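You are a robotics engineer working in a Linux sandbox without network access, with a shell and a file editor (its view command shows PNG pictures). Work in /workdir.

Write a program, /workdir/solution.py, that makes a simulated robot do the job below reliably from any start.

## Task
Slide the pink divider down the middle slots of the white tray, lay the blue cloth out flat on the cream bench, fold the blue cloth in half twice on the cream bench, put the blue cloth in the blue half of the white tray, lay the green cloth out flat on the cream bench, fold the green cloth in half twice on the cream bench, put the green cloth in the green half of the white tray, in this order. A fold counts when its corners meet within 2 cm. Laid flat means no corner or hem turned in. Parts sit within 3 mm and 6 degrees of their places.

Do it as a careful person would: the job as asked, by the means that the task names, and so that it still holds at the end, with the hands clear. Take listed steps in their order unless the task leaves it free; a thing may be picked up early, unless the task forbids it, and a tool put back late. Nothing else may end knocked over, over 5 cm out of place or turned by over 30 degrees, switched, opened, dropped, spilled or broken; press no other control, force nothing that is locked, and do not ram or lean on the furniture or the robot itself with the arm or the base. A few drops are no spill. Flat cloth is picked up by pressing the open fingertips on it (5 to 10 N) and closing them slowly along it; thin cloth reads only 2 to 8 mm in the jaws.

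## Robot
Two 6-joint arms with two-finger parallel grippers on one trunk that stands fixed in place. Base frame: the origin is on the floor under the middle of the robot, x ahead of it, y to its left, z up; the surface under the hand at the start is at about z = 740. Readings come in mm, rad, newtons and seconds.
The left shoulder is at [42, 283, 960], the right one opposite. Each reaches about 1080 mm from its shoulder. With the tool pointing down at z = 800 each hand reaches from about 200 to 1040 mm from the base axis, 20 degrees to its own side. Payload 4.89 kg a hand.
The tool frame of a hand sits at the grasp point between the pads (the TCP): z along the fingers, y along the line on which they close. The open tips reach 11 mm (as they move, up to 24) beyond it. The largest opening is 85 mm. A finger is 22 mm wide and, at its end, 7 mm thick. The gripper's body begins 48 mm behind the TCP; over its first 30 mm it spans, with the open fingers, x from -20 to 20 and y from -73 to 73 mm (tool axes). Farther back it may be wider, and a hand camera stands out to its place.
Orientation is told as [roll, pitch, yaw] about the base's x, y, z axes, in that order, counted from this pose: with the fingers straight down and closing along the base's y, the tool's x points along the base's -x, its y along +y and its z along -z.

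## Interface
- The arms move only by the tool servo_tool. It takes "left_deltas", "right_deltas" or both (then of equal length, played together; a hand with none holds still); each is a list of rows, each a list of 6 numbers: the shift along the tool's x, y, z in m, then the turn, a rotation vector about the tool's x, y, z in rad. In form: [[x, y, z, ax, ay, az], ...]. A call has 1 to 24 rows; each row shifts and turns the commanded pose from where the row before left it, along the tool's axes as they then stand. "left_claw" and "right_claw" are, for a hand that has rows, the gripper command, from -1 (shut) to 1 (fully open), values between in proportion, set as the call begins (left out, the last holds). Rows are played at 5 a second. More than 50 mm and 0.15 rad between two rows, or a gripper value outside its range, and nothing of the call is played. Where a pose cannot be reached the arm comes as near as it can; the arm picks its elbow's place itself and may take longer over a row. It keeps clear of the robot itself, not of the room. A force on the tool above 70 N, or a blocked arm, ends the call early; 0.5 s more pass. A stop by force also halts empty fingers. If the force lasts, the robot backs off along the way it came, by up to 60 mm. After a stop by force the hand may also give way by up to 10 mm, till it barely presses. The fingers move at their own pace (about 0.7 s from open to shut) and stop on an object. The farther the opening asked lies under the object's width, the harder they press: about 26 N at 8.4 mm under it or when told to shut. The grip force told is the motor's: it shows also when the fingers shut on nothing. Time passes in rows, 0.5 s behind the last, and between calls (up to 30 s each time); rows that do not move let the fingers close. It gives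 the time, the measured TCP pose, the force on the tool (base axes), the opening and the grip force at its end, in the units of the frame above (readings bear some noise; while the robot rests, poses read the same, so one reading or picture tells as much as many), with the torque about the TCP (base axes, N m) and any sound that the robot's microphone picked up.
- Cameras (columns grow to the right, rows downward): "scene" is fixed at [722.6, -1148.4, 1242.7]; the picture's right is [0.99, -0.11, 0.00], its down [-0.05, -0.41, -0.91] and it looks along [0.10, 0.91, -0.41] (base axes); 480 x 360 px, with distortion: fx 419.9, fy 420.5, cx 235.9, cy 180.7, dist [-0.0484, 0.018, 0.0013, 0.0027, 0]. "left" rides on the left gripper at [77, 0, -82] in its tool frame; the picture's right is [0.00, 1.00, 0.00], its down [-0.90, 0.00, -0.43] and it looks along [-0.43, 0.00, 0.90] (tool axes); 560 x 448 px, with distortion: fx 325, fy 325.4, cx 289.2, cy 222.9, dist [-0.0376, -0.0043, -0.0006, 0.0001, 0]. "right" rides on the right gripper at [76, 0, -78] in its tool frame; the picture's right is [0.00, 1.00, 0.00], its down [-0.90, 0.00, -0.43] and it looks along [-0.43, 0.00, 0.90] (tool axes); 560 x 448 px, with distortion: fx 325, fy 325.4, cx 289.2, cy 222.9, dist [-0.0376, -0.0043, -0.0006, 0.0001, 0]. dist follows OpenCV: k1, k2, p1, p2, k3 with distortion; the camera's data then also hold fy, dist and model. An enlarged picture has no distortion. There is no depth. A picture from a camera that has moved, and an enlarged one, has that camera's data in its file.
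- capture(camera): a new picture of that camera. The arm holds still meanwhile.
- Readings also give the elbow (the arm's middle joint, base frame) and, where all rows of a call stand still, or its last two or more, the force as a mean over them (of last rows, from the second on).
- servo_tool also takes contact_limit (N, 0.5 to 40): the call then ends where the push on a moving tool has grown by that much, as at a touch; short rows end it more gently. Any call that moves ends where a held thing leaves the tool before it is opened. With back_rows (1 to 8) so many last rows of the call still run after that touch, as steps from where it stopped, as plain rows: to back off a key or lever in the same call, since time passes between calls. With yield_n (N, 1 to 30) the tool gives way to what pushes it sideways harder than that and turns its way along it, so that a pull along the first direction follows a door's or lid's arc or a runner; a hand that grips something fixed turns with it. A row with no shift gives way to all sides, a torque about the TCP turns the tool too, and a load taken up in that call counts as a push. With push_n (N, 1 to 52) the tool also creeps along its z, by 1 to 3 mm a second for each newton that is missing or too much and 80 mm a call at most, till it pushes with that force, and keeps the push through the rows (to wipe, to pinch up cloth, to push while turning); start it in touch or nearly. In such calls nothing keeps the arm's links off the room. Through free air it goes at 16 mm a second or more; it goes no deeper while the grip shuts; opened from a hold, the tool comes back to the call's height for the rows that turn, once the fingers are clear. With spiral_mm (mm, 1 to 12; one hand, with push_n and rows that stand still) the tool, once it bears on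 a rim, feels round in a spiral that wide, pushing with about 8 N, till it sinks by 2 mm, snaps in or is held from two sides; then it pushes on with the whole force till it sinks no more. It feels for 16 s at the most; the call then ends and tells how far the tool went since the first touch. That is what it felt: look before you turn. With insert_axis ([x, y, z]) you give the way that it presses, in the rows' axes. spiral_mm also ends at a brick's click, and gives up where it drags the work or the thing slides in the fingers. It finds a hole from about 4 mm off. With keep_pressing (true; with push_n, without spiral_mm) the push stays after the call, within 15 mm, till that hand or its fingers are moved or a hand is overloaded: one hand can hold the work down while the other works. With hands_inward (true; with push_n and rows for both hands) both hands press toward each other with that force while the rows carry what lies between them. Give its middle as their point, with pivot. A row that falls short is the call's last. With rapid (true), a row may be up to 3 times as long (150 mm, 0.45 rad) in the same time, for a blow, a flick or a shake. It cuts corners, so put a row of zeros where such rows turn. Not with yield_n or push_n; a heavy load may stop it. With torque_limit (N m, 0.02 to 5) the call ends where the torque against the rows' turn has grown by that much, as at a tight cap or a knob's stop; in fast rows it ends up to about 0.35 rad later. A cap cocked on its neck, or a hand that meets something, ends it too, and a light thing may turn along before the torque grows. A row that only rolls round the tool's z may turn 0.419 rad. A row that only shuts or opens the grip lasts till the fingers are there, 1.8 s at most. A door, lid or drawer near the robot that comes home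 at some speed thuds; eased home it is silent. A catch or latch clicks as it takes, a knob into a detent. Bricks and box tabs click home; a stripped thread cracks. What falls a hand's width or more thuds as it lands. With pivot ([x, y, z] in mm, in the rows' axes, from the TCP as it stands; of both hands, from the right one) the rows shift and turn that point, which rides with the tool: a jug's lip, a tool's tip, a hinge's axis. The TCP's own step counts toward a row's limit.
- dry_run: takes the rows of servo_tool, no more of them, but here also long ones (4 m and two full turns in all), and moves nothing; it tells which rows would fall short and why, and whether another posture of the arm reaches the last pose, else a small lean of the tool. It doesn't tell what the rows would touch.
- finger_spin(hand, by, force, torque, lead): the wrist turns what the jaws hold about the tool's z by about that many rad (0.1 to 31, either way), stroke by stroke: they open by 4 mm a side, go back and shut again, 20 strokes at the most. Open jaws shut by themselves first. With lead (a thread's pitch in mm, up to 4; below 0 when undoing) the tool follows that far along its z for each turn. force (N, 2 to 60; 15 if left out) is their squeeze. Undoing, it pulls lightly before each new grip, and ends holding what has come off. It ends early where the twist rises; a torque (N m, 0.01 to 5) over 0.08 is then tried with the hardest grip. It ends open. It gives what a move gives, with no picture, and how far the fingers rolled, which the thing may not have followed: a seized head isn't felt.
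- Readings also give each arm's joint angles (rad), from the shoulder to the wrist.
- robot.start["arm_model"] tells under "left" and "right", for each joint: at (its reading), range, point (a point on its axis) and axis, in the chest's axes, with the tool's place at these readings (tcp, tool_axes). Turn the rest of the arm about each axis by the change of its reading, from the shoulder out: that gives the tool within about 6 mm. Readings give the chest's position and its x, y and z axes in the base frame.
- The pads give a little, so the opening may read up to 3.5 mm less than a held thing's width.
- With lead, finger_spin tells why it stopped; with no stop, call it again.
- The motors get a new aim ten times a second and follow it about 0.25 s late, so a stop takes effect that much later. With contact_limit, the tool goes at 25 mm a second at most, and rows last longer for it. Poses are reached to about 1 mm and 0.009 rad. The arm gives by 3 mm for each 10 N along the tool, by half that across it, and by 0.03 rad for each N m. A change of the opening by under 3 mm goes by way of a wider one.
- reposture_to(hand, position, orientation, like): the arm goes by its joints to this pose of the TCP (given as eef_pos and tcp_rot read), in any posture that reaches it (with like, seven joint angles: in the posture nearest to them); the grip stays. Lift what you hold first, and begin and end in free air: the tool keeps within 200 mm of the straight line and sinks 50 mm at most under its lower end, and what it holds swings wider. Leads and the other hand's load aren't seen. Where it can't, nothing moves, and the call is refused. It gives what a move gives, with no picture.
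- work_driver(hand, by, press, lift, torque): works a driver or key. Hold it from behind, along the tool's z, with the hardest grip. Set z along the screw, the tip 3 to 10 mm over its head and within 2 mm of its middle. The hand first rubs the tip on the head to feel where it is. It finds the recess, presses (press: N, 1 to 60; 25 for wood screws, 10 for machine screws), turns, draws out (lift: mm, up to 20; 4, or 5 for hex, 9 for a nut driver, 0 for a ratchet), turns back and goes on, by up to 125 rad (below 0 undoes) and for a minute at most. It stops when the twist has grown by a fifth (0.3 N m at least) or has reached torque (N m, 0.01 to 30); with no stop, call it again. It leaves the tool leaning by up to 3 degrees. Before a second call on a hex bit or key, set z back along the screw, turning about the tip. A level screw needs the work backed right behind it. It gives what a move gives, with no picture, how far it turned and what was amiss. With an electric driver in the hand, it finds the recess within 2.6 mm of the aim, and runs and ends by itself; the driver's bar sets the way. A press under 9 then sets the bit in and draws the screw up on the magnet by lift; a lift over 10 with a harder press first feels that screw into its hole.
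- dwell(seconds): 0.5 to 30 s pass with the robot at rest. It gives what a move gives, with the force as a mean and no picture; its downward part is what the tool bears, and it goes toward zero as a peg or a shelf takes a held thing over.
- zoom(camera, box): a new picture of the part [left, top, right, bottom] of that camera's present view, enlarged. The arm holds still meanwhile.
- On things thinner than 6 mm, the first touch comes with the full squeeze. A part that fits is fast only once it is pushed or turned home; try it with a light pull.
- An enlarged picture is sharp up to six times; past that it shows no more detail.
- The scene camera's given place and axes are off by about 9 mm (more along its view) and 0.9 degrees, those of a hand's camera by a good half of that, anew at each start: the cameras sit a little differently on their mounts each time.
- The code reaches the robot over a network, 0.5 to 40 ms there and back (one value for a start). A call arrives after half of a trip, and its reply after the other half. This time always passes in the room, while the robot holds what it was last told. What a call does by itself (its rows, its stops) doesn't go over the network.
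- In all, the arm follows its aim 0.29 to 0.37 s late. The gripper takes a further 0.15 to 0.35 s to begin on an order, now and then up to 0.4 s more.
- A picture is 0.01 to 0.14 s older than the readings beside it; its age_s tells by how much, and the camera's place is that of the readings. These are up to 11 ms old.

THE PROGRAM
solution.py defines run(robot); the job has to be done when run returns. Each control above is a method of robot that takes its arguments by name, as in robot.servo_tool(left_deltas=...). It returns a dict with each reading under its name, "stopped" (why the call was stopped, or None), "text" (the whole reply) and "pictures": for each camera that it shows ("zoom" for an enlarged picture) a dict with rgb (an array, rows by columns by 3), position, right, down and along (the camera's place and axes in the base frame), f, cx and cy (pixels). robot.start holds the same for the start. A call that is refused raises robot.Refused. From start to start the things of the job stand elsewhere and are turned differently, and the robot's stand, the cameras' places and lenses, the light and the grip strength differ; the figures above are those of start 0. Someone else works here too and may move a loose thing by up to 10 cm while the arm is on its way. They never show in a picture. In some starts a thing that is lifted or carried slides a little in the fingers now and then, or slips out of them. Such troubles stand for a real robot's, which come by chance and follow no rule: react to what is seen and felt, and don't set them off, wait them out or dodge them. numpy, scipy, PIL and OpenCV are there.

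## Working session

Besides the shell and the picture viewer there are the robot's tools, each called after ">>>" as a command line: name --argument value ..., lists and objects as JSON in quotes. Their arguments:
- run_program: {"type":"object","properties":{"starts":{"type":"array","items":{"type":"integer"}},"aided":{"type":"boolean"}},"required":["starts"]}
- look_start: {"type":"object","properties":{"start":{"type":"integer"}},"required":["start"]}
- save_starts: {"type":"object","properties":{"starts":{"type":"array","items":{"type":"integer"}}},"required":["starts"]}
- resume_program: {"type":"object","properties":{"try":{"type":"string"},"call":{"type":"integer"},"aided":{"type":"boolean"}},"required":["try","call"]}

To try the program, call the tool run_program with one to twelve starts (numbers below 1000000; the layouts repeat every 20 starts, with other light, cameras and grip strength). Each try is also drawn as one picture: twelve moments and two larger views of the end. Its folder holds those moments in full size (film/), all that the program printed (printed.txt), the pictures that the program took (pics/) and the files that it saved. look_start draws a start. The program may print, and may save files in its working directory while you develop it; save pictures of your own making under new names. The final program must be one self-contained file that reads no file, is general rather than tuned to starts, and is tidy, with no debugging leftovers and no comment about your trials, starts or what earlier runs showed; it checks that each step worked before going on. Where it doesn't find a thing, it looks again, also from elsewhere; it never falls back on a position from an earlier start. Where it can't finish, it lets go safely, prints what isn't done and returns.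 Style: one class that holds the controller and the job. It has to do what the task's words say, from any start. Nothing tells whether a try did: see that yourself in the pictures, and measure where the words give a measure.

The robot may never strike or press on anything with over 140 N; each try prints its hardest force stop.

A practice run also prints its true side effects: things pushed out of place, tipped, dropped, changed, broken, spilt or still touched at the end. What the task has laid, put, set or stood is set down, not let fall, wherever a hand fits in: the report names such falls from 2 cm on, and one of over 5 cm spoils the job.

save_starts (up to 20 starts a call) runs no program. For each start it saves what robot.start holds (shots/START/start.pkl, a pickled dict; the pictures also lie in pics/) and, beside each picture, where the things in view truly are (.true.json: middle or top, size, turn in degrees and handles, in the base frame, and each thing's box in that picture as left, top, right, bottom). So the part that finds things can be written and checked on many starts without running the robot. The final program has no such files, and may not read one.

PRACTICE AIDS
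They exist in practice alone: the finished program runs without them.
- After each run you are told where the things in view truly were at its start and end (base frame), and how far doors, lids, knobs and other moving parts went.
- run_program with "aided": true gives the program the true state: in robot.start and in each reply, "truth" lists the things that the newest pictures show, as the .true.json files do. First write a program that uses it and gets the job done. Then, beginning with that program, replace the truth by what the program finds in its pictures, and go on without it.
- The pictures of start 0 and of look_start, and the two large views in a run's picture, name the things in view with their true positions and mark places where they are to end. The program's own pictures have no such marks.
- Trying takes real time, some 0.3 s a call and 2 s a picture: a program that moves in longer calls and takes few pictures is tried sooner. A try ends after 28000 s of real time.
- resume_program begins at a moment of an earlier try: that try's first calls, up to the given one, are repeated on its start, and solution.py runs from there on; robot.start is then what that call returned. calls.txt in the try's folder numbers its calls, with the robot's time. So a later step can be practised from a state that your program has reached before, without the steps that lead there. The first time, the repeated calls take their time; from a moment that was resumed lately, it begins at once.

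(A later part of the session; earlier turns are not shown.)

```bash
cd /workdir && cp dev/final.py solution.py && wc solution.py && awk 'length>120' solution.py | wc -l && sed -n 1,420p solution.py
```

```text
 1279  8584 69408 solution.py
0
"""Seat the divider in the tray, then flatten each cloth, fold it twice and lay it in its half of the tray.

The bench's front edge does much of the work: a crumpled cloth is slid over it until its folds have dropped open,
and a hem that stands out over it can be clamped between the fingers without a pleat.

Lengths are in mm and angles in degrees. A pose is the point between the shut fingertips together with the tool's
axes, a ring is a closed outline on the bench, and a chart is a map of the bench with a cell for each millimetre.
"""
from contextlib import suppress
from itertools import chain, product

import cv2
import numpy as np
from numpy.linalg import norm
from scipy.ndimage import gaussian_filter1d, map_coordinates, minimum_filter1d
from scipy.optimize import least_squares
from scipy.spatial.transform import Rotation

# The robot. HAND_BALLS cover the gripper and its camera: x, y, z from the fingertips in tool axes, and the radius.
HANDS = ("left", "right")
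SIDE = {"left": 1.0, "right": -1.0}
OTHER = {"left": "right", "right": "left"}
UP = np.array([0.0, 0.0, 1.0])
FINGERS_DOWN = np.diag([-1.0, 1.0, -1.0])
TIP, OPEN = 24.0, 85.0
CAMERA = np.array([77.0, 0.0, -104.0])
ARM_BASE = np.array([60.0, 420.0, 960.0])
UPPER_ARM, FOREARM, WRIST_ASIDE, WRIST_LINK, WRIST_TO_TIP = 425.0, 392.0, 127.0, 100.0, 266.0
HAND_BALLS = np.array([[0, 10, -12, 14], [0, -10, -12, 14], [0, 18, -40, 21], [0, -18, -40, 21],
                       [0, 40, -65, 22], [0, -40, -65, 22], [0, 50, -88, 22], [0, -50, -88, 22],
                       [0, 0, -85, 30], [0, 0, -130, 42], [0, 0, -170, 42], [0, 0, -210, 45],
                       [0, 0, -250, 48], [0, 0, -290, 48], [80, 0, -116, 25], [-29, 0, -118, 24]], float)
MAP_ORIGIN, MAP_SHAPE = np.array([250.0, -750.0]), (900, 1500)

# The things. HEM is the side of a cloth, CREASE the length that the bend of a fold takes up.
TRAY_HALF, TRAY_FLOOR, TRAY_WALL = np.array([190.0, 94.0]), 3.5, 32.5
DIVIDER_HALF = np.array([89.0, 4.0, 25.0])
BOX = np.array(list(product((-1.0, 1.0), repeat=3)))
COLOURS = ("blue", "green")
HEM, CREASE = 272.0, 6.0

# How they are handled.
CLOTH_IN_JAWS, DIVIDER_IN_JAWS = 0.6, 3.0
PINCH_FORCE, PINCH_GAP = 7.0, 44.0
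SLIDE_FORCE, SLIDE_SPEED, DRAPE_MARGIN, CREASE_FORCE = 7.0, 100.0, 16.0, 10.0
SCOOP_TILT, FOLD_LEAN, CARRY_LEAN, STOW_LEAN, SPLAY = 42.0, 34.0, 40.0, 27.0, 6.0
FOLD_OVERHANG, FOLD_INSET, STOW_OVERHANG, STOW_INSET = 22.0, 32.0, 25.0, 45.0

# The steps of the job.
DIVIDE = "slide the divider into its slots"
FLATTEN, FOLD, STOW = "lay the {} cloth out flat", "fold the {} cloth twice", "put the {} cloth in the tray"
STEPS = [DIVIDE] + [step.format(colour) for colour in COLOURS for step in (FLATTEN, FOLD, STOW)]


def unit(v):
    return np.asarray(v, float) / max(norm(v), 1e-9)


def spin(axis, degrees):
    return Rotation.from_rotvec(unit(axis) * np.radians(degrees)).as_matrix()


def turn_between(before, after):
    """The rotation vector (rad) from one set of axes to another, in the first of them."""
    return Rotation.from_matrix(before.T @ after).as_rotvec()


def blend(before, after, share):
    return before @ Rotation.from_rotvec(turn_between(before, after) * share).as_matrix()


def heading(v):
    return np.degrees(np.arctan2(v[1], v[0]))


def way(degrees):
    return np.array([np.cos(np.radians(degrees)), np.sin(np.radians(degrees)), 0.0])


def wrap(degrees, period=360.0, about=0.0):
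    """The angle that differs from this one by whole periods and lies nearest to about."""
    return about + (degrees - about + period / 2) % period - period / 2


def attitude(yaw=0.0, pitch=0.0, roll=0.0):
    return Rotation.from_euler("xyz", [roll, pitch, yaw], degrees=True).as_matrix() @ FINGERS_DOWN


def leaned(axes, toward, degrees):
    """The tool's axes with the wrist leaning this way from above the fingertips."""
    return spin(np.cross(UP, toward), degrees) @ axes


def shortening(opening):
    """How far the fingertips draw back as the jaws open."""
    return 57 - np.sqrt(57 ** 2 - max(opening / 2 - 6, 0) ** 2)


def touching(axes, opening):
    """How high the point between the shut fingertips is when the fingers, this far open, touch the ground."""
    return np.abs(axes[2]) @ [11, opening / 2 + 6, -shortening(opening)]


def fit_line(points):
    """A point on the line through these points, its direction from the first to the last, and their scatter."""
    middle = points.mean(0)
    _, spread, axes = np.linalg.svd(points - middle, full_matrices=False)
    return middle, axes[0] * np.sign(axes[0] @ (points[-1] - points[0]) + 1e-9), spread[1] / np.sqrt(len(points))


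def crossing(first, second):
    """Where two lines on the bench meet, each given as a point and a direction."""
    normal = np.cross(UP, second[1])
    return first[0] + first[1] * ((second[0] - first[0]) @ normal) / (first[1] @ normal + 1e-9)


def rectangle(centre, degrees, half):
    return centre[:2] + np.array([[1, 1], [-1, 1], [-1, -1], [1, -1]]) * half @ spin(UP, degrees)[:2, :2].T


def area(ring):
    return cv2.contourArea(ring[:, :2].astype(np.float32))


def paint(chart, ring, value):
    cv2.fillPoly(chart, [np.round(ring[:, :2] - MAP_ORIGIN)[:, ::-1].astype(np.int32)], value)


def footprint(*rings):
    chart = np.zeros(MAP_SHAPE, np.uint8)
    for ring in rings:
        paint(chart, ring, 1)
    return chart


def depths(chart, metric=cv2.DIST_L2):
    """How far each cell lies within the marked part of the chart."""
    return cv2.distanceTransform(chart.astype(np.uint8), metric, 5)


def read(chart, points):
    return chart[tuple(np.clip(points[..., :2] - MAP_ORIGIN, 0, np.array(MAP_SHAPE) - 1).astype(int).T)]


def facing(corners, outward):
    """The two corners of the side that faces this way and the two behind them, left first as seen from outside."""
    first = np.argmax(np.cross([unit(side) for side in corners - np.roll(corners, 1, 0)], UP) @ outward)
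    return corners[[first - 1, first]], corners[[first - 2, first - 3]]


def outer_contours(mask):
    return cv2.findContours(mask.astype(np.uint8), cv2.RETR_EXTERNAL, cv2.CHAIN_APPROX_NONE)[0]


def colour_mask(rgb, colour):
    """Which pixels are blue, green or pink, judged by colour ratios so that shade does not matter."""
    r, g, b = np.moveaxis(np.log(cv2.GaussianBlur(rgb.astype(np.float32), (0, 0), 0.7) + 4), 2, 0)
    if colour == "blue":
        return (b - r > 0.4) & (b - g > 0.12)
    if colour == "green":
        return (g - r > 0.22) & (g - b > 0.2)
    return (r - g > 0.35) & (b - g > -0.1)


def smooth(view, chart):
    """Whether no hem or sharp fold crosses the marked part of this plan view."""
    shade = cv2.GaussianBlur(np.log(view.sum(2, np.float32) + 10), (0, 0), 1.2)
    return np.percentile(np.hypot(*np.gradient(shade))[chart], 99) < 0.06


class Job:
    """The controller of both arms and the job that they do. A step that goes wrong raises RuntimeError."""

    def __init__(self, robot):
        self.robot = robot
        self.state = robot.start
        self.mount = {hand: np.zeros(6) for hand in HANDS}
        self.bench = 740.0
        self.tray = self.edge = self.inward = None
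        self.held = {}
        self.done = set()
        self.top = np.zeros(MAP_SHAPE, np.uint8)
        self.things = {}
        self.dice = np.random.default_rng(0)

    # Moving the arms

    def axes(self, hand):
        return Rotation.from_euler("xyz", self.state[hand + "_tcp_rot"]).as_matrix() @ FINGERS_DOWN

    def tip(self, hand):
        return np.array(self.state[hand + "_eef_pos"]) + TIP * self.axes(hand)[:, 2]

    def opening(self, hand):
        return self.state[hand + "_gripper_width"]

    def at(self, point, height=0.0):
        return np.array([point[0], point[1], self.bench + height])

    def cells(self, chart):
        """The points of the bench that this chart marks."""
        return np.pad(np.argwhere(chart), ((0, 0), (0, 1))) + self.at(MAP_ORIGIN)

    def pose(self, hand):
        return self.tip(hand), self.axes(hand)

    def arm(self, hand, pose):
        """Reach to spare (mm), roll of the last joint (degrees) and balls that cover the arm at this pose."""
        tip, axes = pose
        base = ARM_BASE * [1, SIDE[hand], 1]
        wrist = tip - WRIST_TO_TIP * axes[:, 2]
        radius = max(norm((wrist - base)[:2]), WRIST_ASIDE)
        ahead = way(heading(wrist - base) + SIDE[hand] * np.degrees(np.arcsin(WRIST_ASIDE / radius)))
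        across = np.cross(UP, ahead)
        link = unit(np.cross(axes[:, 2], across))
        knee = wrist - WRIST_LINK * link
        end = knee + SIDE[hand] * WRIST_ASIDE * across
        span = norm(end - base)
        along = (end - base) / span
        foot = (UPPER_ARM ** 2 - FOREARM ** 2 + span ** 2) / (2 * span)
        elbow = base + foot * along + np.sqrt(max(UPPER_ARM ** 2 - foot ** 2, 0)) * np.cross(along, across)
        centres = np.vstack([np.linspace(wrist, knee - 20 * link, 4), np.linspace(knee, end, 4)[1:],
                             np.linspace(end, elbow, 8)[1:]])
        balls = np.vstack([np.c_[tip + HAND_BALLS[:, :3] @ axes.T, HAND_BALLS[:, 3]],
                           np.c_[centres, np.full(len(centres), 49.0)]])
        roll = np.degrees(np.arctan2(-link @ axes[:, 1], -link @ axes[:, 0]))
        return min(UPPER_ARM + FOREARM - span, radius - 250, wrist[0] - 270), roll, balls

    def clearance(self, poses):
        a, b = (self.arm(h, poses.get(h) or self.pose(h))[2] for h in HANDS)
        return (norm(a[:, None, :3] - b[:, :3], axis=2) - a[:, None, 3] - b[:, 3]).min()

    def reaches(self, hand, pose, spare=10.0):
        margin, roll, _ = self.arm(hand, pose)
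        return margin > spare and abs(roll) < 165

    def servo(self, rows, jaws=None, **options):
        for hand, width in (jaws or {}).items():
            options[hand + "_claw"] = float(np.clip(2 * width / OPEN - 1, -1, 1))
        self.state = self.robot.servo_tool(**{h + "_deltas": r for h, r in rows.items()}, **options)
        return not self.state["stopped"]

    def tracks(self, paths, speed=235.0, ease=False):
        """The poses, row by row, that take the hands through these paths together. None keeps a point or axes."""
        poses = {}
        count = max(len(path) for path in paths.values())
        for hand, path in paths.items():
            poses[hand] = [self.pose(hand)]
            for point, axes in path + [(None, None)] * (count - len(path)):
                p, a = poses[hand][-1]
                poses[hand].append((p if point is None else np.array(point, float), a if axes is None else axes))
        lengths = np.full(count, 1e-6)
        for path in poses.values():
            for i, ((p, a), (q, b)) in enumerate(zip(path, path[1:])):
                shift = max(norm(q - p), norm(q - p - TIP * (b - a)[:, 2]))
                lengths[i] = max(lengths[i], 5 * shift / speed, norm(turn_between(a, b)) / 0.145)
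        ends = np.r_[0, np.cumsum(lengths)]
        ramp = [0.25, 0.55, 0.85] if ease else []
        steps = np.array(ramp + [1.0] * int(np.ceil(max(ends[-1] - 2 * sum(ramp), 0))) + ramp[::-1])
        marks = np.interp(np.r_[0, np.cumsum(steps)] / steps.sum() * ends[-1], ends, np.arange(count + 1))
        tracks = {hand: [] for hand in poses}
        for hand, path in poses.items():
            for mark in marks:
                i = min(int(mark), count - 1)
                (p, a), (q, b) = path[i], path[i + 1]
                tracks[hand].append((p + (q - p) * (mark - i), blend(a, b, mark - i)))
        return tracks

    def fault(self, tracks):
        """Why these tracks cannot be followed, or None if they can."""
        steps = [dict(zip(tracks, poses)) for poses in zip(*tracks.values())]
        gaps = [self.clearance(poses) for poses in steps]
        if min(gaps) < min(4.0, gaps[0] - 2):
            return "the hands would meet"
        for hand, track in tracks.items():
            margins, rolls = np.array([self.arm(hand, pose)[:2] for pose in track]).T
            rolls = np.abs(np.unwrap(rolls, period=360))
            if margins.min() < min(2.0, margins[0] - 2) or rolls.max() > max(172, rolls[0] + 1):
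                return f"the {hand} hand cannot reach"
        return None

    def play(self, stages, **options):
        """Pass through these stages, each of which gives a pose for every hand that moves."""
        return self.move({hand: [stage[hand] for stage in stages] for hand in stages[0]}, **options)

    def rise(self, hands, height, **options):
        return self.move({hand: (self.tip(hand) + height * UP, None) for hand in hands}, **options)

    def move(self, paths, speed=235.0, ease=False, rest=0, jaws=None, **options):
        """Follow these paths, then rest for so many rows. Tells whether the hands got there without being stopped."""
        paths = {h: p if isinstance(p, list) else [p] for h, p in paths.items()}
        for hand in jaws or {}:
            paths.setdefault(hand, [(None, None)])
        tracks = self.tracks(paths, speed, ease)
        fault = self.fault(tracks)
        if fault:
            raise RuntimeError(fault)
        rows = {hand: [np.r_[a.T @ (q - p - TIP * (b - a)[:, 2]) / 1000, turn_between(a, b)].tolist()
                       for (p, a), (q, b) in zip(track, track[1:])] + [[0.0] * 6] * rest
                for hand, track in tracks.items()}
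        for first in range(0, len(next(iter(rows.values()))), 24):
            if not self.servo({h: r[first:first + 24] for h, r in rows.items()}, jaws, **options):
                return False
            if "out of reach" in self.state["text"]:
                raise RuntimeError("a hand fell short of its aim")
        return True

    def routes(self, goals):
        """Paths to these poses that stay above the things on the bench and within the roll of the wrists."""
        paths = {}
        for hand, (point, axes) in goals.items():
            start, before = self.pose(hand)
            first, last = (np.r_[p[:2], max(p[2], self.bench + 75)] for p in (start, point))
            middle = blend(before, axes, 0.5)
            rolls = [self.arm(hand, pose)[1] for pose in ((first, before), ((first + last) / 2, middle), (last, axes))]
            if abs(wrap(rolls[1] - (rolls[0] + rolls[2]) / 2)) > 90:
                middle = middle @ spin(UP, 180)
            paths[hand] = [(first, before), ((first + last) / 2, middle), (last, axes), (point, axes)]
        return paths

    def parked(self, hand):
        return self.at([400, 430 * SIDE[hand]], 230), attitude()

    def travel(self, goals, **options):
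        """Go to these poses; a free hand that is in the way steps aside first."""
        for hand in set(HANDS) - set(goals) - set(self.held):
            if self.fault(self.tracks(self.routes(goals))) or self.clearance(goals) < 60:
                self.move(self.routes({hand: self.parked(hand)}))
        return self.move(self.routes(goals), **options)

    def set_jaws(self, jaws, rest=4, **options):
        return self.servo({h: [[0.0] * 6] * rest for h in jaws}, jaws, **options)

    def alone(self, goals, **options):
        """Go to these poses while any other hand steps aside."""
        return self.travel({hand: self.parked(hand) for hand in HANDS} | goals, **options)

    def let_go(self, hands, width=40, back=0):
        """Open the jaws, draw the fingers back this far, and lift them clear."""
        self.set_jaws({hand: max(width, self.opening(hand) + 16) for hand in hands}, rest=1)
        self.held = {hand: thing for hand, thing in self.held.items() if hand not in hands}
        clear = {hand: self.tip(hand) - back * self.axes(hand)[:, 2] for hand in hands}
        self.move({hand: [(point, None), (point + 45 * UP, None)] for hand, point in clear.items()}, speed=100)

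    # Looking with the hand cameras

    def look(self, hand):
        pic = self.robot.capture(camera=hand)["pictures"][hand]
        other = OTHER[hand]
        return dict(pic, hand=hand, opening=self.opening(hand), balls=self.arm(other, self.pose(other))[2])

    def vantage(self, hand, point, distance, yaw, lean):
        """A pose whose camera sees the point clear of the fingers, leaning toward the arm's base as far as needed."""
        hinge = np.cross(UP, ARM_BASE * [1, SIDE[hand], 1] - point)
        for tilt in np.arange(lean, 60, 5):
            axes = spin(hinge, tilt) @ attitude(yaw, 10)
            pose = point + distance * spin(hinge, tilt) @ UP - axes @ CAMERA, axes
            if self.reaches(hand, pose, 25):
                return pose
        raise RuntimeError(f"the {hand} camera cannot be brought there")

    def watch(self, hand, point, distance, yaw=0.0, lean=0.0, height=0.0):
        """Take a picture of this point, with the other hand out of the way unless it holds something."""
        goals = {h: self.parked(h) for h in HANDS if h not in self.held}
        goals[hand] = self.vantage(hand, self.at(point, height), distance, yaw, lean)
        if self.fault(self.tracks(self.routes(goals))):
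            goals = {hand: goals[hand]}
        self.travel(goals, rest=2, jaws={} if hand in self.held else {hand: OPEN})
        return self.look(hand)

    def camera(self, pic):
        """The camera's place and axes, corrected for how it sits on its mount."""
        mount = self.mount[pic["hand"]]
        axes = np.stack([pic["right"], pic["down"], pic["along"]], 1)
        return pic["position"] + axes @ mount[:3], axes @ Rotation.from_rotvec(mount[3:]).as_matrix()

    def project(self, pic, points):
        place, axes = self.camera(pic)
        q = (points - place) @ axes
        x, y = np.moveaxis(np.clip(q[..., :2] / np.maximum(q[..., 2:], 1e-3), -1.4, 1.4), -1, 0)
        k1, k2, p1, p2, k3 = pic["dist"]
        r = x * x + y * y
        s = 1 + r * (k1 + r * (k2 + r * k3))
        u = x * s + 2 * p1 * x * y + p2 * (r + 2 * x * x)
        v = y * s + p1 * (r + 2 * y * y) + 2 * p2 * x * y
        return np.stack([pic["f"] * u + pic["cx"], pic["fy"] * v + pic["cy"]], -1)

    def uncovered(self, pic, pixels):
        u, v = pixels.T
        rows, columns = pic["rgb"].shape[:2]
        fingers = (v > pic["cy"] + 15 + pic["opening"] / 4) & (np.abs(u - pic["cx"]) > 1.45 * pic["opening"] - 22)
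        return (u > 4) & (u < columns - 5) & (v > 4) & (v < rows - 5) & ~fingers

    def in_sight(self, pic, points):
        """Which points are within the picture and hidden neither by its own fingers nor by the other arm."""
        place = self.camera(pic)[0]
        rays = (points - place) / norm(points - place, axis=1, keepdims=True)
        balls = pic["balls"][:, :3] - place
        misses = (balls ** 2).sum(1) - np.maximum(rays @ balls.T, 0) ** 2 > (pic["balls"][:, 3] + 4) ** 2
        return self.uncovered(pic, self.project(pic, points)) & misses.all(1)

    def plan_view(self, pic, height=1.0, step=1):
        """The picture as a chart of the plane this high above the bench, rows along x and columns along y."""
        x, y = np.mgrid[:MAP_SHAPE[0]:step, :MAP_SHAPE[1]:step]
        uv = self.project(pic, np.stack([x, y, 0 * x], -1) + self.at(MAP_ORIGIN, height)).astype(np.float32)
        return cv2.remap(pic["rgb"], uv[..., 0], uv[..., 1], cv2.INTER_LINEAR)

    def blobs(self, mask, step=1, least=500):
        """The rings round the marked regions of at least this area, the largest first."""
        rings = [(c[:, 0, ::-1] * step + MAP_ORIGIN).astype(np.float32) for c in outer_contours(mask)]
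        return sorted((r for r in rings if cv2.contourArea(r) > least), key=cv2.contourArea, reverse=True)

    def search(self, near=None, hands=HANDS):
        """Pictures from one place after another, beginning where the thing was last seen."""
        spots = [(630, -260, 0), (630, 220, 0), (700, -30, 60), (800, -450, 40), (800, 400, -40),
                 (520, -250, 0), (520, 250, 0)]
        for x, y, yaw in ([] if near is None else [(*near[:2], 0)]) + spots:
            try:
                yield self.watch(max(hands, key=lambda h: SIDE[h] * y), (x, y), 470, yaw)
            except RuntimeError:
```

```bash
cd /workdir && sed -n 420,850p solution.py
```

```text
            except RuntimeError:
                continue

    # Finding the tray and the bench

    def spot_tray(self, pic):
        """Rough tray (x, y, z, heading, patch offset, patch half sizes) from its blue and green floor patches."""
        view = self.plan_view(pic, TRAY_FLOOR, 2)
        patches = {}
        for colour in ("blue", "green"):
            boxes = [(cv2.minAreaRect(r), cv2.contourArea(r)) for r in self.blobs(colour_mask(view, colour), 2, 14000)]
            patches[colour] = [box for box, size in boxes if size > 0.88 * np.prod(box[1]) and max(box[1]) < 185]
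        for blue, green in product(patches["blue"], patches["green"]):
            between = np.subtract(green[0], blue[0])
            if 165 < norm(between) < 220:
                turn = wrap(green[2], 90, heading(between))
                return np.r_[blue[0] + between / 2, self.bench + TRAY_FLOOR, turn, 97, 80, 80]
        return None

    def patch_rims(self, tray):
        """Points along the rims of both floor patches, with their outward normals."""
        offset, a, b = tray[4:]
        run = np.linspace(-0.9, 0.9, 15)
        rims = [(c + s * a, k * b, s, 0) for c in (-offset, offset) for s in (-1, 1) for k in run]
        rims += [(c + k * a, s * b, 0, s) for c in (-offset, offset) for s in (-1, 1) for k in run]
        axes = spin(UP, tray[3])[:, :2]
        return np.array(rims)[:, :2] @ axes.T + tray[:3], np.array(rims)[:, 2:] @ axes.T

    def patch_edges(self, pic, tray, span):
        """Where the picture shows the rims within so many pixels: places, normals and which of them count."""
        points, outward = self.patch_rims(tray)
        uv = self.project(pic, points)
        normals = (self.project(pic, points + np.cross(UP, outward)) - uv)[:, ::-1] * [1, -1]
        normals *= np.sign((normals * (self.project(pic, points + outward) - uv)).sum(1, keepdims=True))
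        normals /= norm(normals, axis=1, keepdims=True) + 1e-9
        sight = self.camera(pic)[0] - points
        floor, rim = ((points + sight * h / sight[:, 2:] - tray[:3]) @ spin(UP, tray[3]) for h in (0, TRAY_WALL + 2))
        good = (np.abs(rim[:, :2]) < TRAY_HALF - 7).all(1) & self.in_sight(pic, points)
        if self.tray is not None:
            good &= (1.6 * rim[:, 0] - 0.6 * floor[:, 0]) * np.sign(floor[:, 0]) > 8
        steps = np.arange(-span, span + 0.01, 0.25)
        probes = uv[:, None] + steps[:, None] * normals[:, None]
        rgb = cv2.GaussianBlur(pic["rgb"].astype(np.float32), (0, 0), 1.0)
        pale = rgb[..., 0] if span < 3 else 150 * rgb[..., 0] / (rgb.max(2) + 5)
        profiles = map_coordinates(pale, [probes[..., 1], probes[..., 0]], order=3, mode="nearest")
        slope = 4 * np.gradient(profiles, axis=1)
        best = np.clip(slope.argmax(1), 1, len(steps) - 2)
        before, peak, after = (slope[np.arange(len(best)), best + k] for k in (-1, 0, 1))
        shift = 0.5 * (before - after) / (before - 2 * peak + after - 1e-9)
        return uv + (steps[best] + shift / 4)[:, None] * normals, normals, good & (peak > 5) & (np.abs(shift) < 1)

    def fit_tray(self, pics, tray, calibrate=False):
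        """Fit the tray to the pictures, and with calibrate also the camera mounts. Tells whether it fits well."""
        free = np.arange(19) if calibrate else np.array([0, 1, 3])
        scale = np.r_[np.ones(7), np.tile([5, 5, 5, 0.01, 0.01, 0.01], 2)]
        state = np.r_[tray, self.mount["left"], self.mount["right"]]

        def errors(values):
            state[free] = values
            points = self.patch_rims(state[:7])[0]
            self.mount = {"left": state[7:13].copy(), "right": state[13:].copy()}
            misses = [((self.project(pic, points) - uv) * normals).sum(1)[good]
                      for pic, (uv, normals, good) in zip(pics, edges)]
            return np.concatenate(misses + [0.3 * state[7:] / scale[7:]])

        for span in (24, 10, 4, 2):
            edges = [self.patch_edges(pic, state[:7], span) for pic in pics]
            left = errors(least_squares(errors, state[free], loss="soft_l1", f_scale=0.3, x_scale=scale[free]).x)[:-12]
        if len(left) < 25 or np.percentile(np.abs(left), 75) > (0.4 if calibrate else 1.0):
            return False
        self.tray = state[:7].copy()
        return True

    def calibrate(self):
        """Find the tray and learn from it how the hand cameras sit and how high the bench is."""
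        for pic in self.search():
            tray = self.spot_tray(pic)
            if tray is None:
                continue
            near = "left" if tray[1] > 0 else "right"
            far, side = OTHER[near], SIDE[near]
            along = wrap(tray[3] + 90, 180, -60 * side)
            views = [(far, 400, 80 * side, 25), (far, 300, 0, 30), (far, 330, 130 * side, 30),
                     (near, 330, 70 * side, 25), (near, 230, 0, -15), (near, 270, along, 0)]
            pics = [pic]
            for hand, *view in views:
                with suppress(RuntimeError):
                    pics.append(self.watch(hand, tray, *view))
            if self.fit_tray(pics, tray, calibrate=True):
                self.bench = self.tray[2] - TRAY_FLOOR
                return
            self.mount = {hand: np.zeros(6) for hand in HANDS}
        raise RuntimeError("the tray was not found")

    def find_tray(self, hand):
        """Bring the tray's place up to date, also if it has been moved."""
        along = wrap(self.tray[3] + 90, 180, -60 * SIDE[hand])
        close = (self.watch(hand, self.tray, distance, along) for distance in (300, 470))
        for pic in chain(close, self.search(hands=[hand])):
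            tray = self.spot_tray(pic)
            guesses = [self.tray] if tray is None else [np.r_[tray[:4], self.tray[4:]], self.tray]
            if any(self.fit_tray([pic], guess) for guess in guesses):
                return
        raise RuntimeError("the tray was lost from sight")

    def tray_hand(self):
        return "left" if self.tray[1] > 0 else "right"

    def tray_ring(self, margin=0.0):
        return rectangle(self.tray, self.tray[3], TRAY_HALF + margin)

    def compartment(self, colour):
        return self.at(self.tray[:3] + (1 if colour == "green" else -1) * self.tray[4] * way(self.tray[3]), TRAY_FLOOR)

    def square(self, colour, half):
        return footprint(rectangle(self.compartment(colour), self.tray[3], half))

    def tray_walls(self):
        return footprint(self.tray_ring()) > self.square("blue", 88) + self.square("green", 88)

    def find_edge(self, pics):
        """A point on the bench's front edge and the way inward, from the step between dark floor and pale bench."""
        reds = [np.log(cv2.GaussianBlur(pic["rgb"][..., 0].astype(np.float32), (0, 0), 1.0) + 4) for pic in pics]
        offsets, runs = np.arange(280, 700, 2.0), np.arange(-500, 500, 10)
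        lines = []
        for turn in np.arange(-20, 20.1, 0.5):
            grid = self.at([0, 0]) + offsets[:, None, None] * way(turn) + runs[:, None] * way(turn + 90)
            points = grid.reshape(-1, 3)
            votes = np.zeros(len(points))
            for pic, red in zip(pics, reds):
                a, b, c, d = (map_coordinates(red, self.project(pic, points + side * way(turn)).T[::-1], order=1)
                              for side in (-10, -3, 3, 10))
                votes += np.clip(np.minimum(c - b, d - a), -0.1, 0.3) * self.in_sight(pic, points)
            votes = votes.reshape(len(offsets), -1).sum(1) * (offsets < (self.tray_ring() @ way(turn)[:2]).min() - 5)
            lines.append((votes.max(), offsets[votes.argmax()], turn))
        _, offset, turn = max(lines)
        return self.at(offset * way(turn)), way(turn)

    def obstacles(self, name):
        """A chart of all that stands on the bench but this thing."""
        return footprint(self.tray_ring(), *(ring for other, ring in self.things.items() if other != name))

    def work_spot(self, name, half_depth=165, half_width=165):
        """The middle of a free patch of the bench, as nearly of this size as can be, that both hands can work on."""
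        x, y = np.indices(MAP_SHAPE) + MAP_ORIGIN[:, None, None]
        remote = np.hypot(x - 590, 0.6 * y)
        free = depths(self.top > self.obstacles(name), cv2.DIST_C)
        room = minimum_filter1d(free, 2 * (half_width - half_depth) + 1, axis=1)
        merit = np.minimum(room, half_depth) - 0.03 * remote - np.maximum(remote - 70, 0)
        return self.cells(merit == merit.max())[0]

    def survey(self):
        """Map the cloths, the bench's front edge and as much of its top as the things on it show to be there."""
        views = ("right", (620, -130)), ("right", (540, -130)), ("left", (540, 200)), ("left", (730, 220))
        pics = [self.watch(hand, spot, 470) for hand, spot in views]
        for pic, colour in product(pics, COLOURS):
            with suppress(RuntimeError):
                ring = self.outline(pic, colour)
                self.things[colour] = max(ring, self.things.get(colour, ring), key=area)
        self.edge, self.inward = self.find_edge(pics)
        along = np.cross(UP, self.inward)
        runs = np.concatenate([ring[:, :2] @ along[:2] for ring in (self.tray_ring(), *self.things.values())])
        ends = self.edge + np.outer([runs.min() - 30, runs.max() + 30], along)
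        paint(self.top, np.vstack([ends, ends[::-1] + 500 * self.inward]), 1)

    # Finding the cloths

    def outline(self, pic, colour):
        """The cloth's outline on the bench, anticlockwise, a point for each millimetre."""
        mask = colour_mask(self.plan_view(pic), colour).astype(np.uint8)
        paint(mask, self.tray_ring(), 0)
        rings = self.blobs(cv2.morphologyEx(mask, cv2.MORPH_CLOSE, np.ones((3, 3))), least=2500)
        if not rings:
            raise RuntimeError(f"the {colour} cloth is not in sight")
        ring = gaussian_filter1d(rings[0].astype(float), 1.0, axis=0, mode="wrap")
        ring = np.vstack([ring, ring[:1]])[::int(np.sign(cv2.contourArea(rings[0], True)))]
        run = np.r_[0, np.cumsum(norm(np.diff(ring, axis=0), axis=1))]
        marks = np.arange(0, run[-1], 1.0)
        x, y = (np.interp(marks, run, values) for values in ring.T)
        return np.c_[x, y, np.full(len(marks), self.bench)]

    def shade(self, pic, points):
        """The logarithm of the brightness with which the picture shows these points."""
        u, v = self.project(pic, np.array(points)).T
        brightness = cv2.GaussianBlur(pic["rgb"].sum(2, np.float32), (0, 0), 0.8)
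        return np.log(map_coordinates(brightness, [v, u], order=1, mode="nearest") + 10)

    def hem_direction(self, pic, ring):
        """The way a hem runs from the outline's likeliest true corner: square, sharp, smooth and lying low."""
        back, ahead = np.roll(ring, 12, 0) - ring, np.roll(ring, -12, 0) - ring
        angles = (heading(back.T) - heading(ahead.T)) % 360
        seen = self.in_sight(pic, ring)
        found = [(np.inf, -self.inward)]
        for i in np.flatnonzero((angles == minimum_filter1d(angles, 31, mode="wrap")) & (angles < 165)):
            sides = [fit_line(ring.take(i + sign * np.arange(5, 30), 0, mode="wrap")) for sign in (1, -1)]
            a, b = sides[0][1], sides[1][1]
            angle = (heading(b) - heading(a)) % 360
            if angle > 165 or not seen.take(range(i - 24, i + 25), mode="wrap").all():
                continue
            blunt = norm(crossing(*sides) - ring[i])
            point = crossing(*sides) if blunt < 4 else ring[i]
            near, far = (self.shade(pic, [point + run * edge + side * np.cross(edge, UP)
                                          for run in range(5, 36, 3) for side, edge in ((out, a), (-out, b))])
                         for out in (5, 22))
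            within = self.shade(pic, [point + u * a + v * b for u in range(6, 30, 3) for v in range(6, 42 - u, 3)])
            wavy, shadow = max(side[2] for side in sides), max(np.mean(far - near), 0)
            flaws = np.array([(angle - 87) / (10 if angle > 87 else 14), np.clip(blunt - 2, 0, 6) / 2,
                              wavy / 0.8, shadow / 0.12, within.std() / 0.12])
            found.append((flaws @ flaws, a))
        return min(found, key=lambda choice: choice[0])[1]

    def extremes(self, ring):
        """The indices of the outline's four outermost points."""
        box = cv2.boxPoints(cv2.minAreaRect(ring[:, :2].astype(np.float32)))
        diagonals = np.array([unit(box[k] - box[k - 1]) + unit(box[k] - box[k - 3]) for k in range(4)])
        return np.sort((ring[:, :2] @ diagonals.T).argmax(0))

    def quad(self, ring, share=7 / 8):
        """Four corners, each fitted to this share of the sides next to it, and how far the outline strays from them."""
        marks = self.extremes(ring)
        spans = np.diff(np.r_[marks, marks[0] + len(ring)])
        if spans.min() < 40:
            return ring[marks], np.inf
        runs = [np.arange(int(share * span / 7), int(share * span)) for span in spans]
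        corners = np.array([crossing(fit_line(ring.take(mark + runs[k], 0, mode="wrap")),
                                     fit_line(ring.take(mark - runs[k - 1], 0, mode="wrap")))
                            for k, mark in enumerate(marks)])
        rim = np.vstack([np.linspace(corners[k - 1], corners[k], 150) for k in range(4)])
        distances = norm(ring[:, None] - rim, axis=2)
        return corners, max(distances.min(0).max(), distances.min(1).max())

    def find_cloth(self, colour):
        """A picture of the whole cloth and its outline in it."""
        near = self.things[colour].mean(0) if colour in self.things else None
        for pic in self.search(near):
            with suppress(RuntimeError):
                ring = self.outline(pic, colour)
                if not self.in_sight(pic, ring).all() or norm(ring.mean(0)[:2] - pic["position"][:2]) > 70:
                    pic = next(self.search((ring.min(0) + ring.max(0)) / 2))
                    ring = self.outline(pic, colour)
                self.things[colour] = ring
                return pic, ring
        raise RuntimeError(f"the {colour} cloth was not found")

    def coloured(self, hand, colour, ring):
        """The share of what the hand's camera sees within this outline that has this colour."""
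        pic = self.look(hand)
        points = self.cells(depths(footprint(ring) & self.top) > 12)[::31]
        u, v = self.project(pic, points[self.in_sight(pic, points)]).astype(int).T
        return (colour_mask(pic["rgb"], colour)[v, u].sum() + 1) / (len(u) + 1)

    def unmoved(self, colour, hand):
        """Whether the cloth still lies where it was last seen. In doubt the hands look from above and come back."""
        ring, poses = self.things[colour], {h: self.pose(h) for h in HANDS}
        if self.coloured(hand, colour, ring) > 0.95:
            return True
        return norm(self.find_cloth(colour)[1].mean(0) - ring.mean(0)) < 12 and self.travel(poses)

    # The divider

    def pink_extremes(self, pic):
        """Directions in the picture, and how far the pink region reaches in each where nothing cuts it off."""
        mask = colour_mask(cv2.resize(pic["rgb"], None, fx=2, fy=2, interpolation=cv2.INTER_CUBIC), "pink")
        contours = outer_contours(cv2.morphologyEx(mask.astype(np.uint8), cv2.MORPH_OPEN, np.ones((3, 3))))
        areas = [cv2.contourArea(c) for c in contours]
        if max(areas, default=0) < 500:
            return np.zeros((0, 2)), np.zeros(0)
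        points = np.vstack([c[:, 0] for c, size in zip(contours, areas) if size > 0.1 * max(areas)]) / 2 - 0.25
        directions = np.array([way(a)[:2] for a in range(0, 360, 5)])
        outermost = points[(points @ directions.T).argmax(0)]
        free = self.uncovered(pic, outermost)
        return directions[free], (outermost * directions).sum(1)[free]

    def overshoot(self, pic, extremes, centre, axes):
        """By how many pixels the pink region reaches beyond a divider at this pose, direction by direction."""
        directions, reach = extremes
        return reach - (self.project(pic, centre + BOX * DIVIDER_HALF @ axes.T) @ directions.T).max(0)

    def fit_divider(self, pics, centre, axes, slack):
        """The divider's centre, axes and misfit from its silhouettes; slack is the leeway along and about its axes."""
        extremes = [self.pink_extremes(pic) for pic in pics]

        def pose(values):
            change = values[:6] * slack
            return centre + axes @ change[:3], axes @ Rotation.from_rotvec(np.radians(change[3:])).as_matrix()

        def errors(values):
            misses = [self.overshoot(pic, seen, *pose(values)) + values[6] for pic, seen in zip(pics, extremes)]
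            return np.concatenate(misses + [2 * values])

        values = least_squares(errors, np.zeros(7), loss="soft_l1").x
        values = least_squares(errors, values, loss="cauchy", f_scale=0.8).x
        left = np.abs(errors(values)[:-7])
        return *pose(values), np.median(left) if len(left) > 20 else np.inf

    def find_divider(self, near):
        """The centre and axes (length, thickness, height) of the divider, whether it stands or lies."""
        for pic in self.search(near):
            rings = self.blobs(colour_mask(self.plan_view(pic, 25, 2), "pink"), 2)
            if not rings:
                continue
            middle, size, turn = cv2.minAreaRect(rings[0])
            turn += 90 * (size[1] > size[0])
            hand = "left" if middle[1] > 100 else "right"
            across = wrap(turn + 90, 180, -20 * SIDE[hand])
            pics = [self.watch(hand, middle, 290, across, 35), self.watch(hand, middle, 270, across)]
            standing = self.fit_divider(pics, self.at(middle, 28.5), spin(UP, turn), [30, 30, 3, 1, 1, 15])
            fallen = spin(UP, turn) @ spin([1, 0, 0], 90)
            lying = self.fit_divider(pics, self.at(middle, 4), fallen, [30, 30, 10, 15, 5, 15])
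            centre, axes, misfit = lying if lying[2] < 0.7 * standing[2] else standing
            if misfit < 1.5:
                return centre, axes @ spin([1, 0, 0], 180 * (axes[2, 1] + axes[2, 2] < 0))
        raise RuntimeError("the divider was not found")

    def slot(self):
        """The divider's centre and axes when it is home."""
        return self.tray[:3] + DIVIDER_HALF[2] * UP, spin(UP, self.tray[3] + 90)

    def divider_grip(self, centre, axes):
        """The most upright grip on the top edge that reaches both the standing divider and the slots."""
        seat, seat_axes = self.slot()
        choices = []
        pitches, leans = (0, 15, -15, 28, -28, 40, -40), (0, 3, -3, 6, -6)
        for hand, flip, turn, pitch, lean in product(HANDS, (0, 180), (0, 180), pitches, leans):
            tilt = spin(axes[:, 0], lean) @ axes
            grip = centre - 17 * axes[:, 2] + 20 * tilt[:, 2], tilt @ attitude(flip, pitch)
            goal = seat + 50 * UP, seat_axes @ spin(UP, turn) @ attitude(flip, pitch)
            if all(self.reaches(hand, pose) for pose in (grip, (grip[0] + 45 * UP, grip[1]), goal)):
                rolls = sum(abs(self.arm(hand, pose)[1] + 40 * SIDE[hand]) for pose in (grip, goal))
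                choices.append((abs(pitch) + 10 * abs(lean) + rolls / 20, hand, grip, tilt, turn))
        if not choices:
            raise RuntimeError("the divider is out of reach")
        return min(choices, key=lambda choice: choice[0])[1:]

    def take_divider(self, centre, axes):
        """Grip and lift the divider. Gives the hand, the divider's pose in it and its turn in the slots, or None."""
        hand, (point, tool), leaning, turn = self.divider_grip(centre, axes)
        self.travel({hand: (point + 45 * UP, tool)}, jaws={hand: 50}, rest=2)
        pic = self.look(hand)
        if max(self.overshoot(pic, self.pink_extremes(pic), centre, axes), default=np.inf) > 14:
            return None
        if not self.move({hand: (point, tool)}, contact_limit=8):
            self.move({hand: (point + 45 * UP, tool)})
            return None
        self.set_jaws({hand: 0}, rest=1)
        tip, tool = self.pose(hand)
        length, thickness = unit(tool.T @ leaning[:, 0] * [1, 0, 1]), np.round(tool.T @ leaning[:, 1])
        self.held[hand] = "divider"
        self.move({hand: (tip + 45 * UP, None)}, speed=80)
        return hand, (tool.T @ (centre - tip) * [1, 0, 1], np.c_[length, thickness, np.cross(length, thickness)]), turn

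    def placing(self, hold, centre, axes):
        """The hand's pose that brings the held divider to this pose."""
        tool = axes @ hold[1].T
        return centre - tool @ hold[0], tool

    def check_hold(self, hand, hold, turn):
        """Show the divider to the other camera. Gives its pose in the hand, or None if it is gone."""
        spot = self.at([600, 170 * SIDE[hand]], 130)
        sight = heading(spot - ARM_BASE * [1, -SIDE[hand], 1])
        shown = self.placing(hold, spot, spin(UP, wrap(sight + 90, 180, self.tray[3] + 90 + turn)))
        if self.opening(hand) < DIVIDER_IN_JAWS or not self.travel({hand: shown}, ease=True):
            return None
        pic = self.watch(OTHER[hand], spot, 290, sight, 58, 130)
        tip, tool = self.pose(hand)
        slack = [10, 0.3, 10, 0.1, 10, 0.3]
        centre, axes, misfit = self.fit_divider([pic], tip + tool @ hold[0], tool @ hold[1], slack)
        seen = tool.T @ (centre - tip), tool.T @ axes
        slipped = norm(seen[0] - hold[0]) > 2.2 or norm(turn_between(hold[1], seen[1])) > 0.016
        return seen if slipped and misfit < 1.5 else hold

    def slide_in(self, hand, hold, turn, aside):
        """One lower corner into its slot and against the wall, then the other, then down. Tells whether it went in.

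        A divider that stalls is drawn up again; if the tray comes up with it, it is in the slots after all.
        """
        def pose(height, along=0.0, tilt=0.0):
            seat, axes = self.slot()
            axes = axes @ spin(UP, turn)
            corner = DIVIDER_HALF * [1, 0, -1]
            tilted = axes @ spin([0, 1, 0], tilt)
            return self.placing(hold, seat + axes @ (corner + [along, aside, height]) - tilted @ corner, tilted)

        if not self.travel({hand: pose(TRAY_WALL + 30, -2, 5)}, ease=True, rest=2):
            return False
        if not self.fit_tray([self.look(hand)], self.tray):
            self.find_tray(hand)
            return False
        steps = [[pose(TRAY_WALL + 20, -2, 5), pose(TRAY_WALL + 5, -2, 5)],
                 [pose(TRAY_WALL - 9, -2, 5)],
                 [pose(TRAY_WALL - 9, 2, 5), pose(TRAY_WALL - 9, 2)]]
        if all(self.move({hand: path}, contact_limit=8) for path in steps):
            if self.move({hand: [pose(20, 1), pose(7, 1)]}, contact_limit=8):
                self.move({hand: pose(-1, 1)}, speed=10, contact_limit=4)
            return True
        self.rise([hand], 45, speed=50, rest=2)
        if self.fit_tray([self.look(hand)], self.tray):
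            return False
        self.rise([hand], -45, contact_limit=8)
        return True

    def stand_divider(self, hand, hold):
        """Stand the held divider on a free patch of the bench and let it go."""
        spot = self.work_spot("divider", 110, 110)
        poses = [self.placing(hold, spot + DIVIDER_HALF[2] * UP, spin(UP, turn)) for turn in (0, 180)]
        point, tool = min(poses, key=lambda pose: abs(self.arm(hand, pose)[1]))
        if self.travel({hand: (point + 35 * UP, tool)}, ease=True):
            self.move({hand: (point - 20 * UP, tool)}, speed=15, contact_limit=4)
        self.let_go([hand])

    def lying_grip(self, centre, axes):
        """The squarest grip across the lying divider: hand, pose, offset from its middle, and whether it slants."""
        choices, room = [], depths(self.tray_walls() == 0)
        pitches, leans = range(-40, 41, 20), range(-32, 33, 4)
        for hand, flip, end, pitch, lean in product(HANDS, (1, -1), (1, -1), pitches, leans):
            square = np.c_[flip * axes[:, 0], flip * axes[:, 2], -axes[:, 1]]
            tool = square @ spin([1, 0, 0], lean) @ spin([0, 1, 0], pitch)
            offset, slant = end * (50 - abs(lean)), abs(pitch) + 10 * abs(lean)
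            point = centre - offset * square[:, 0] + (6 + abs(lean) / 2.3) * tool[:, 2]
            if all(self.reaches(hand, (point + shift, tool), 6) for shift in (0, -40 * tool[:, 2], 70 * UP)):
                free = min(30, *read(room, point + np.outer([-33, 33], tool[:, 1])))
                merit = free + 5 * end - slant - abs(self.arm(hand, (point, tool))[1]) / 40
                choices.append((merit, hand, (point, tool), offset, slant > 0))
        if not choices:
            raise RuntimeError("the divider lies out of reach")
        return max(choices, key=lambda choice: choice[0])[1:]

    def lift_lying_divider(self, centre, axes):
        """Pick the lying divider up and stand it, or lay it nearer if only a slanting grip reaches it."""
        hand, (point, tool), offset, slants = self.lying_grip(centre, axes)
        self.alone({hand: (point - 40 * tool[:, 2], tool)}, jaws={hand: 64})
```

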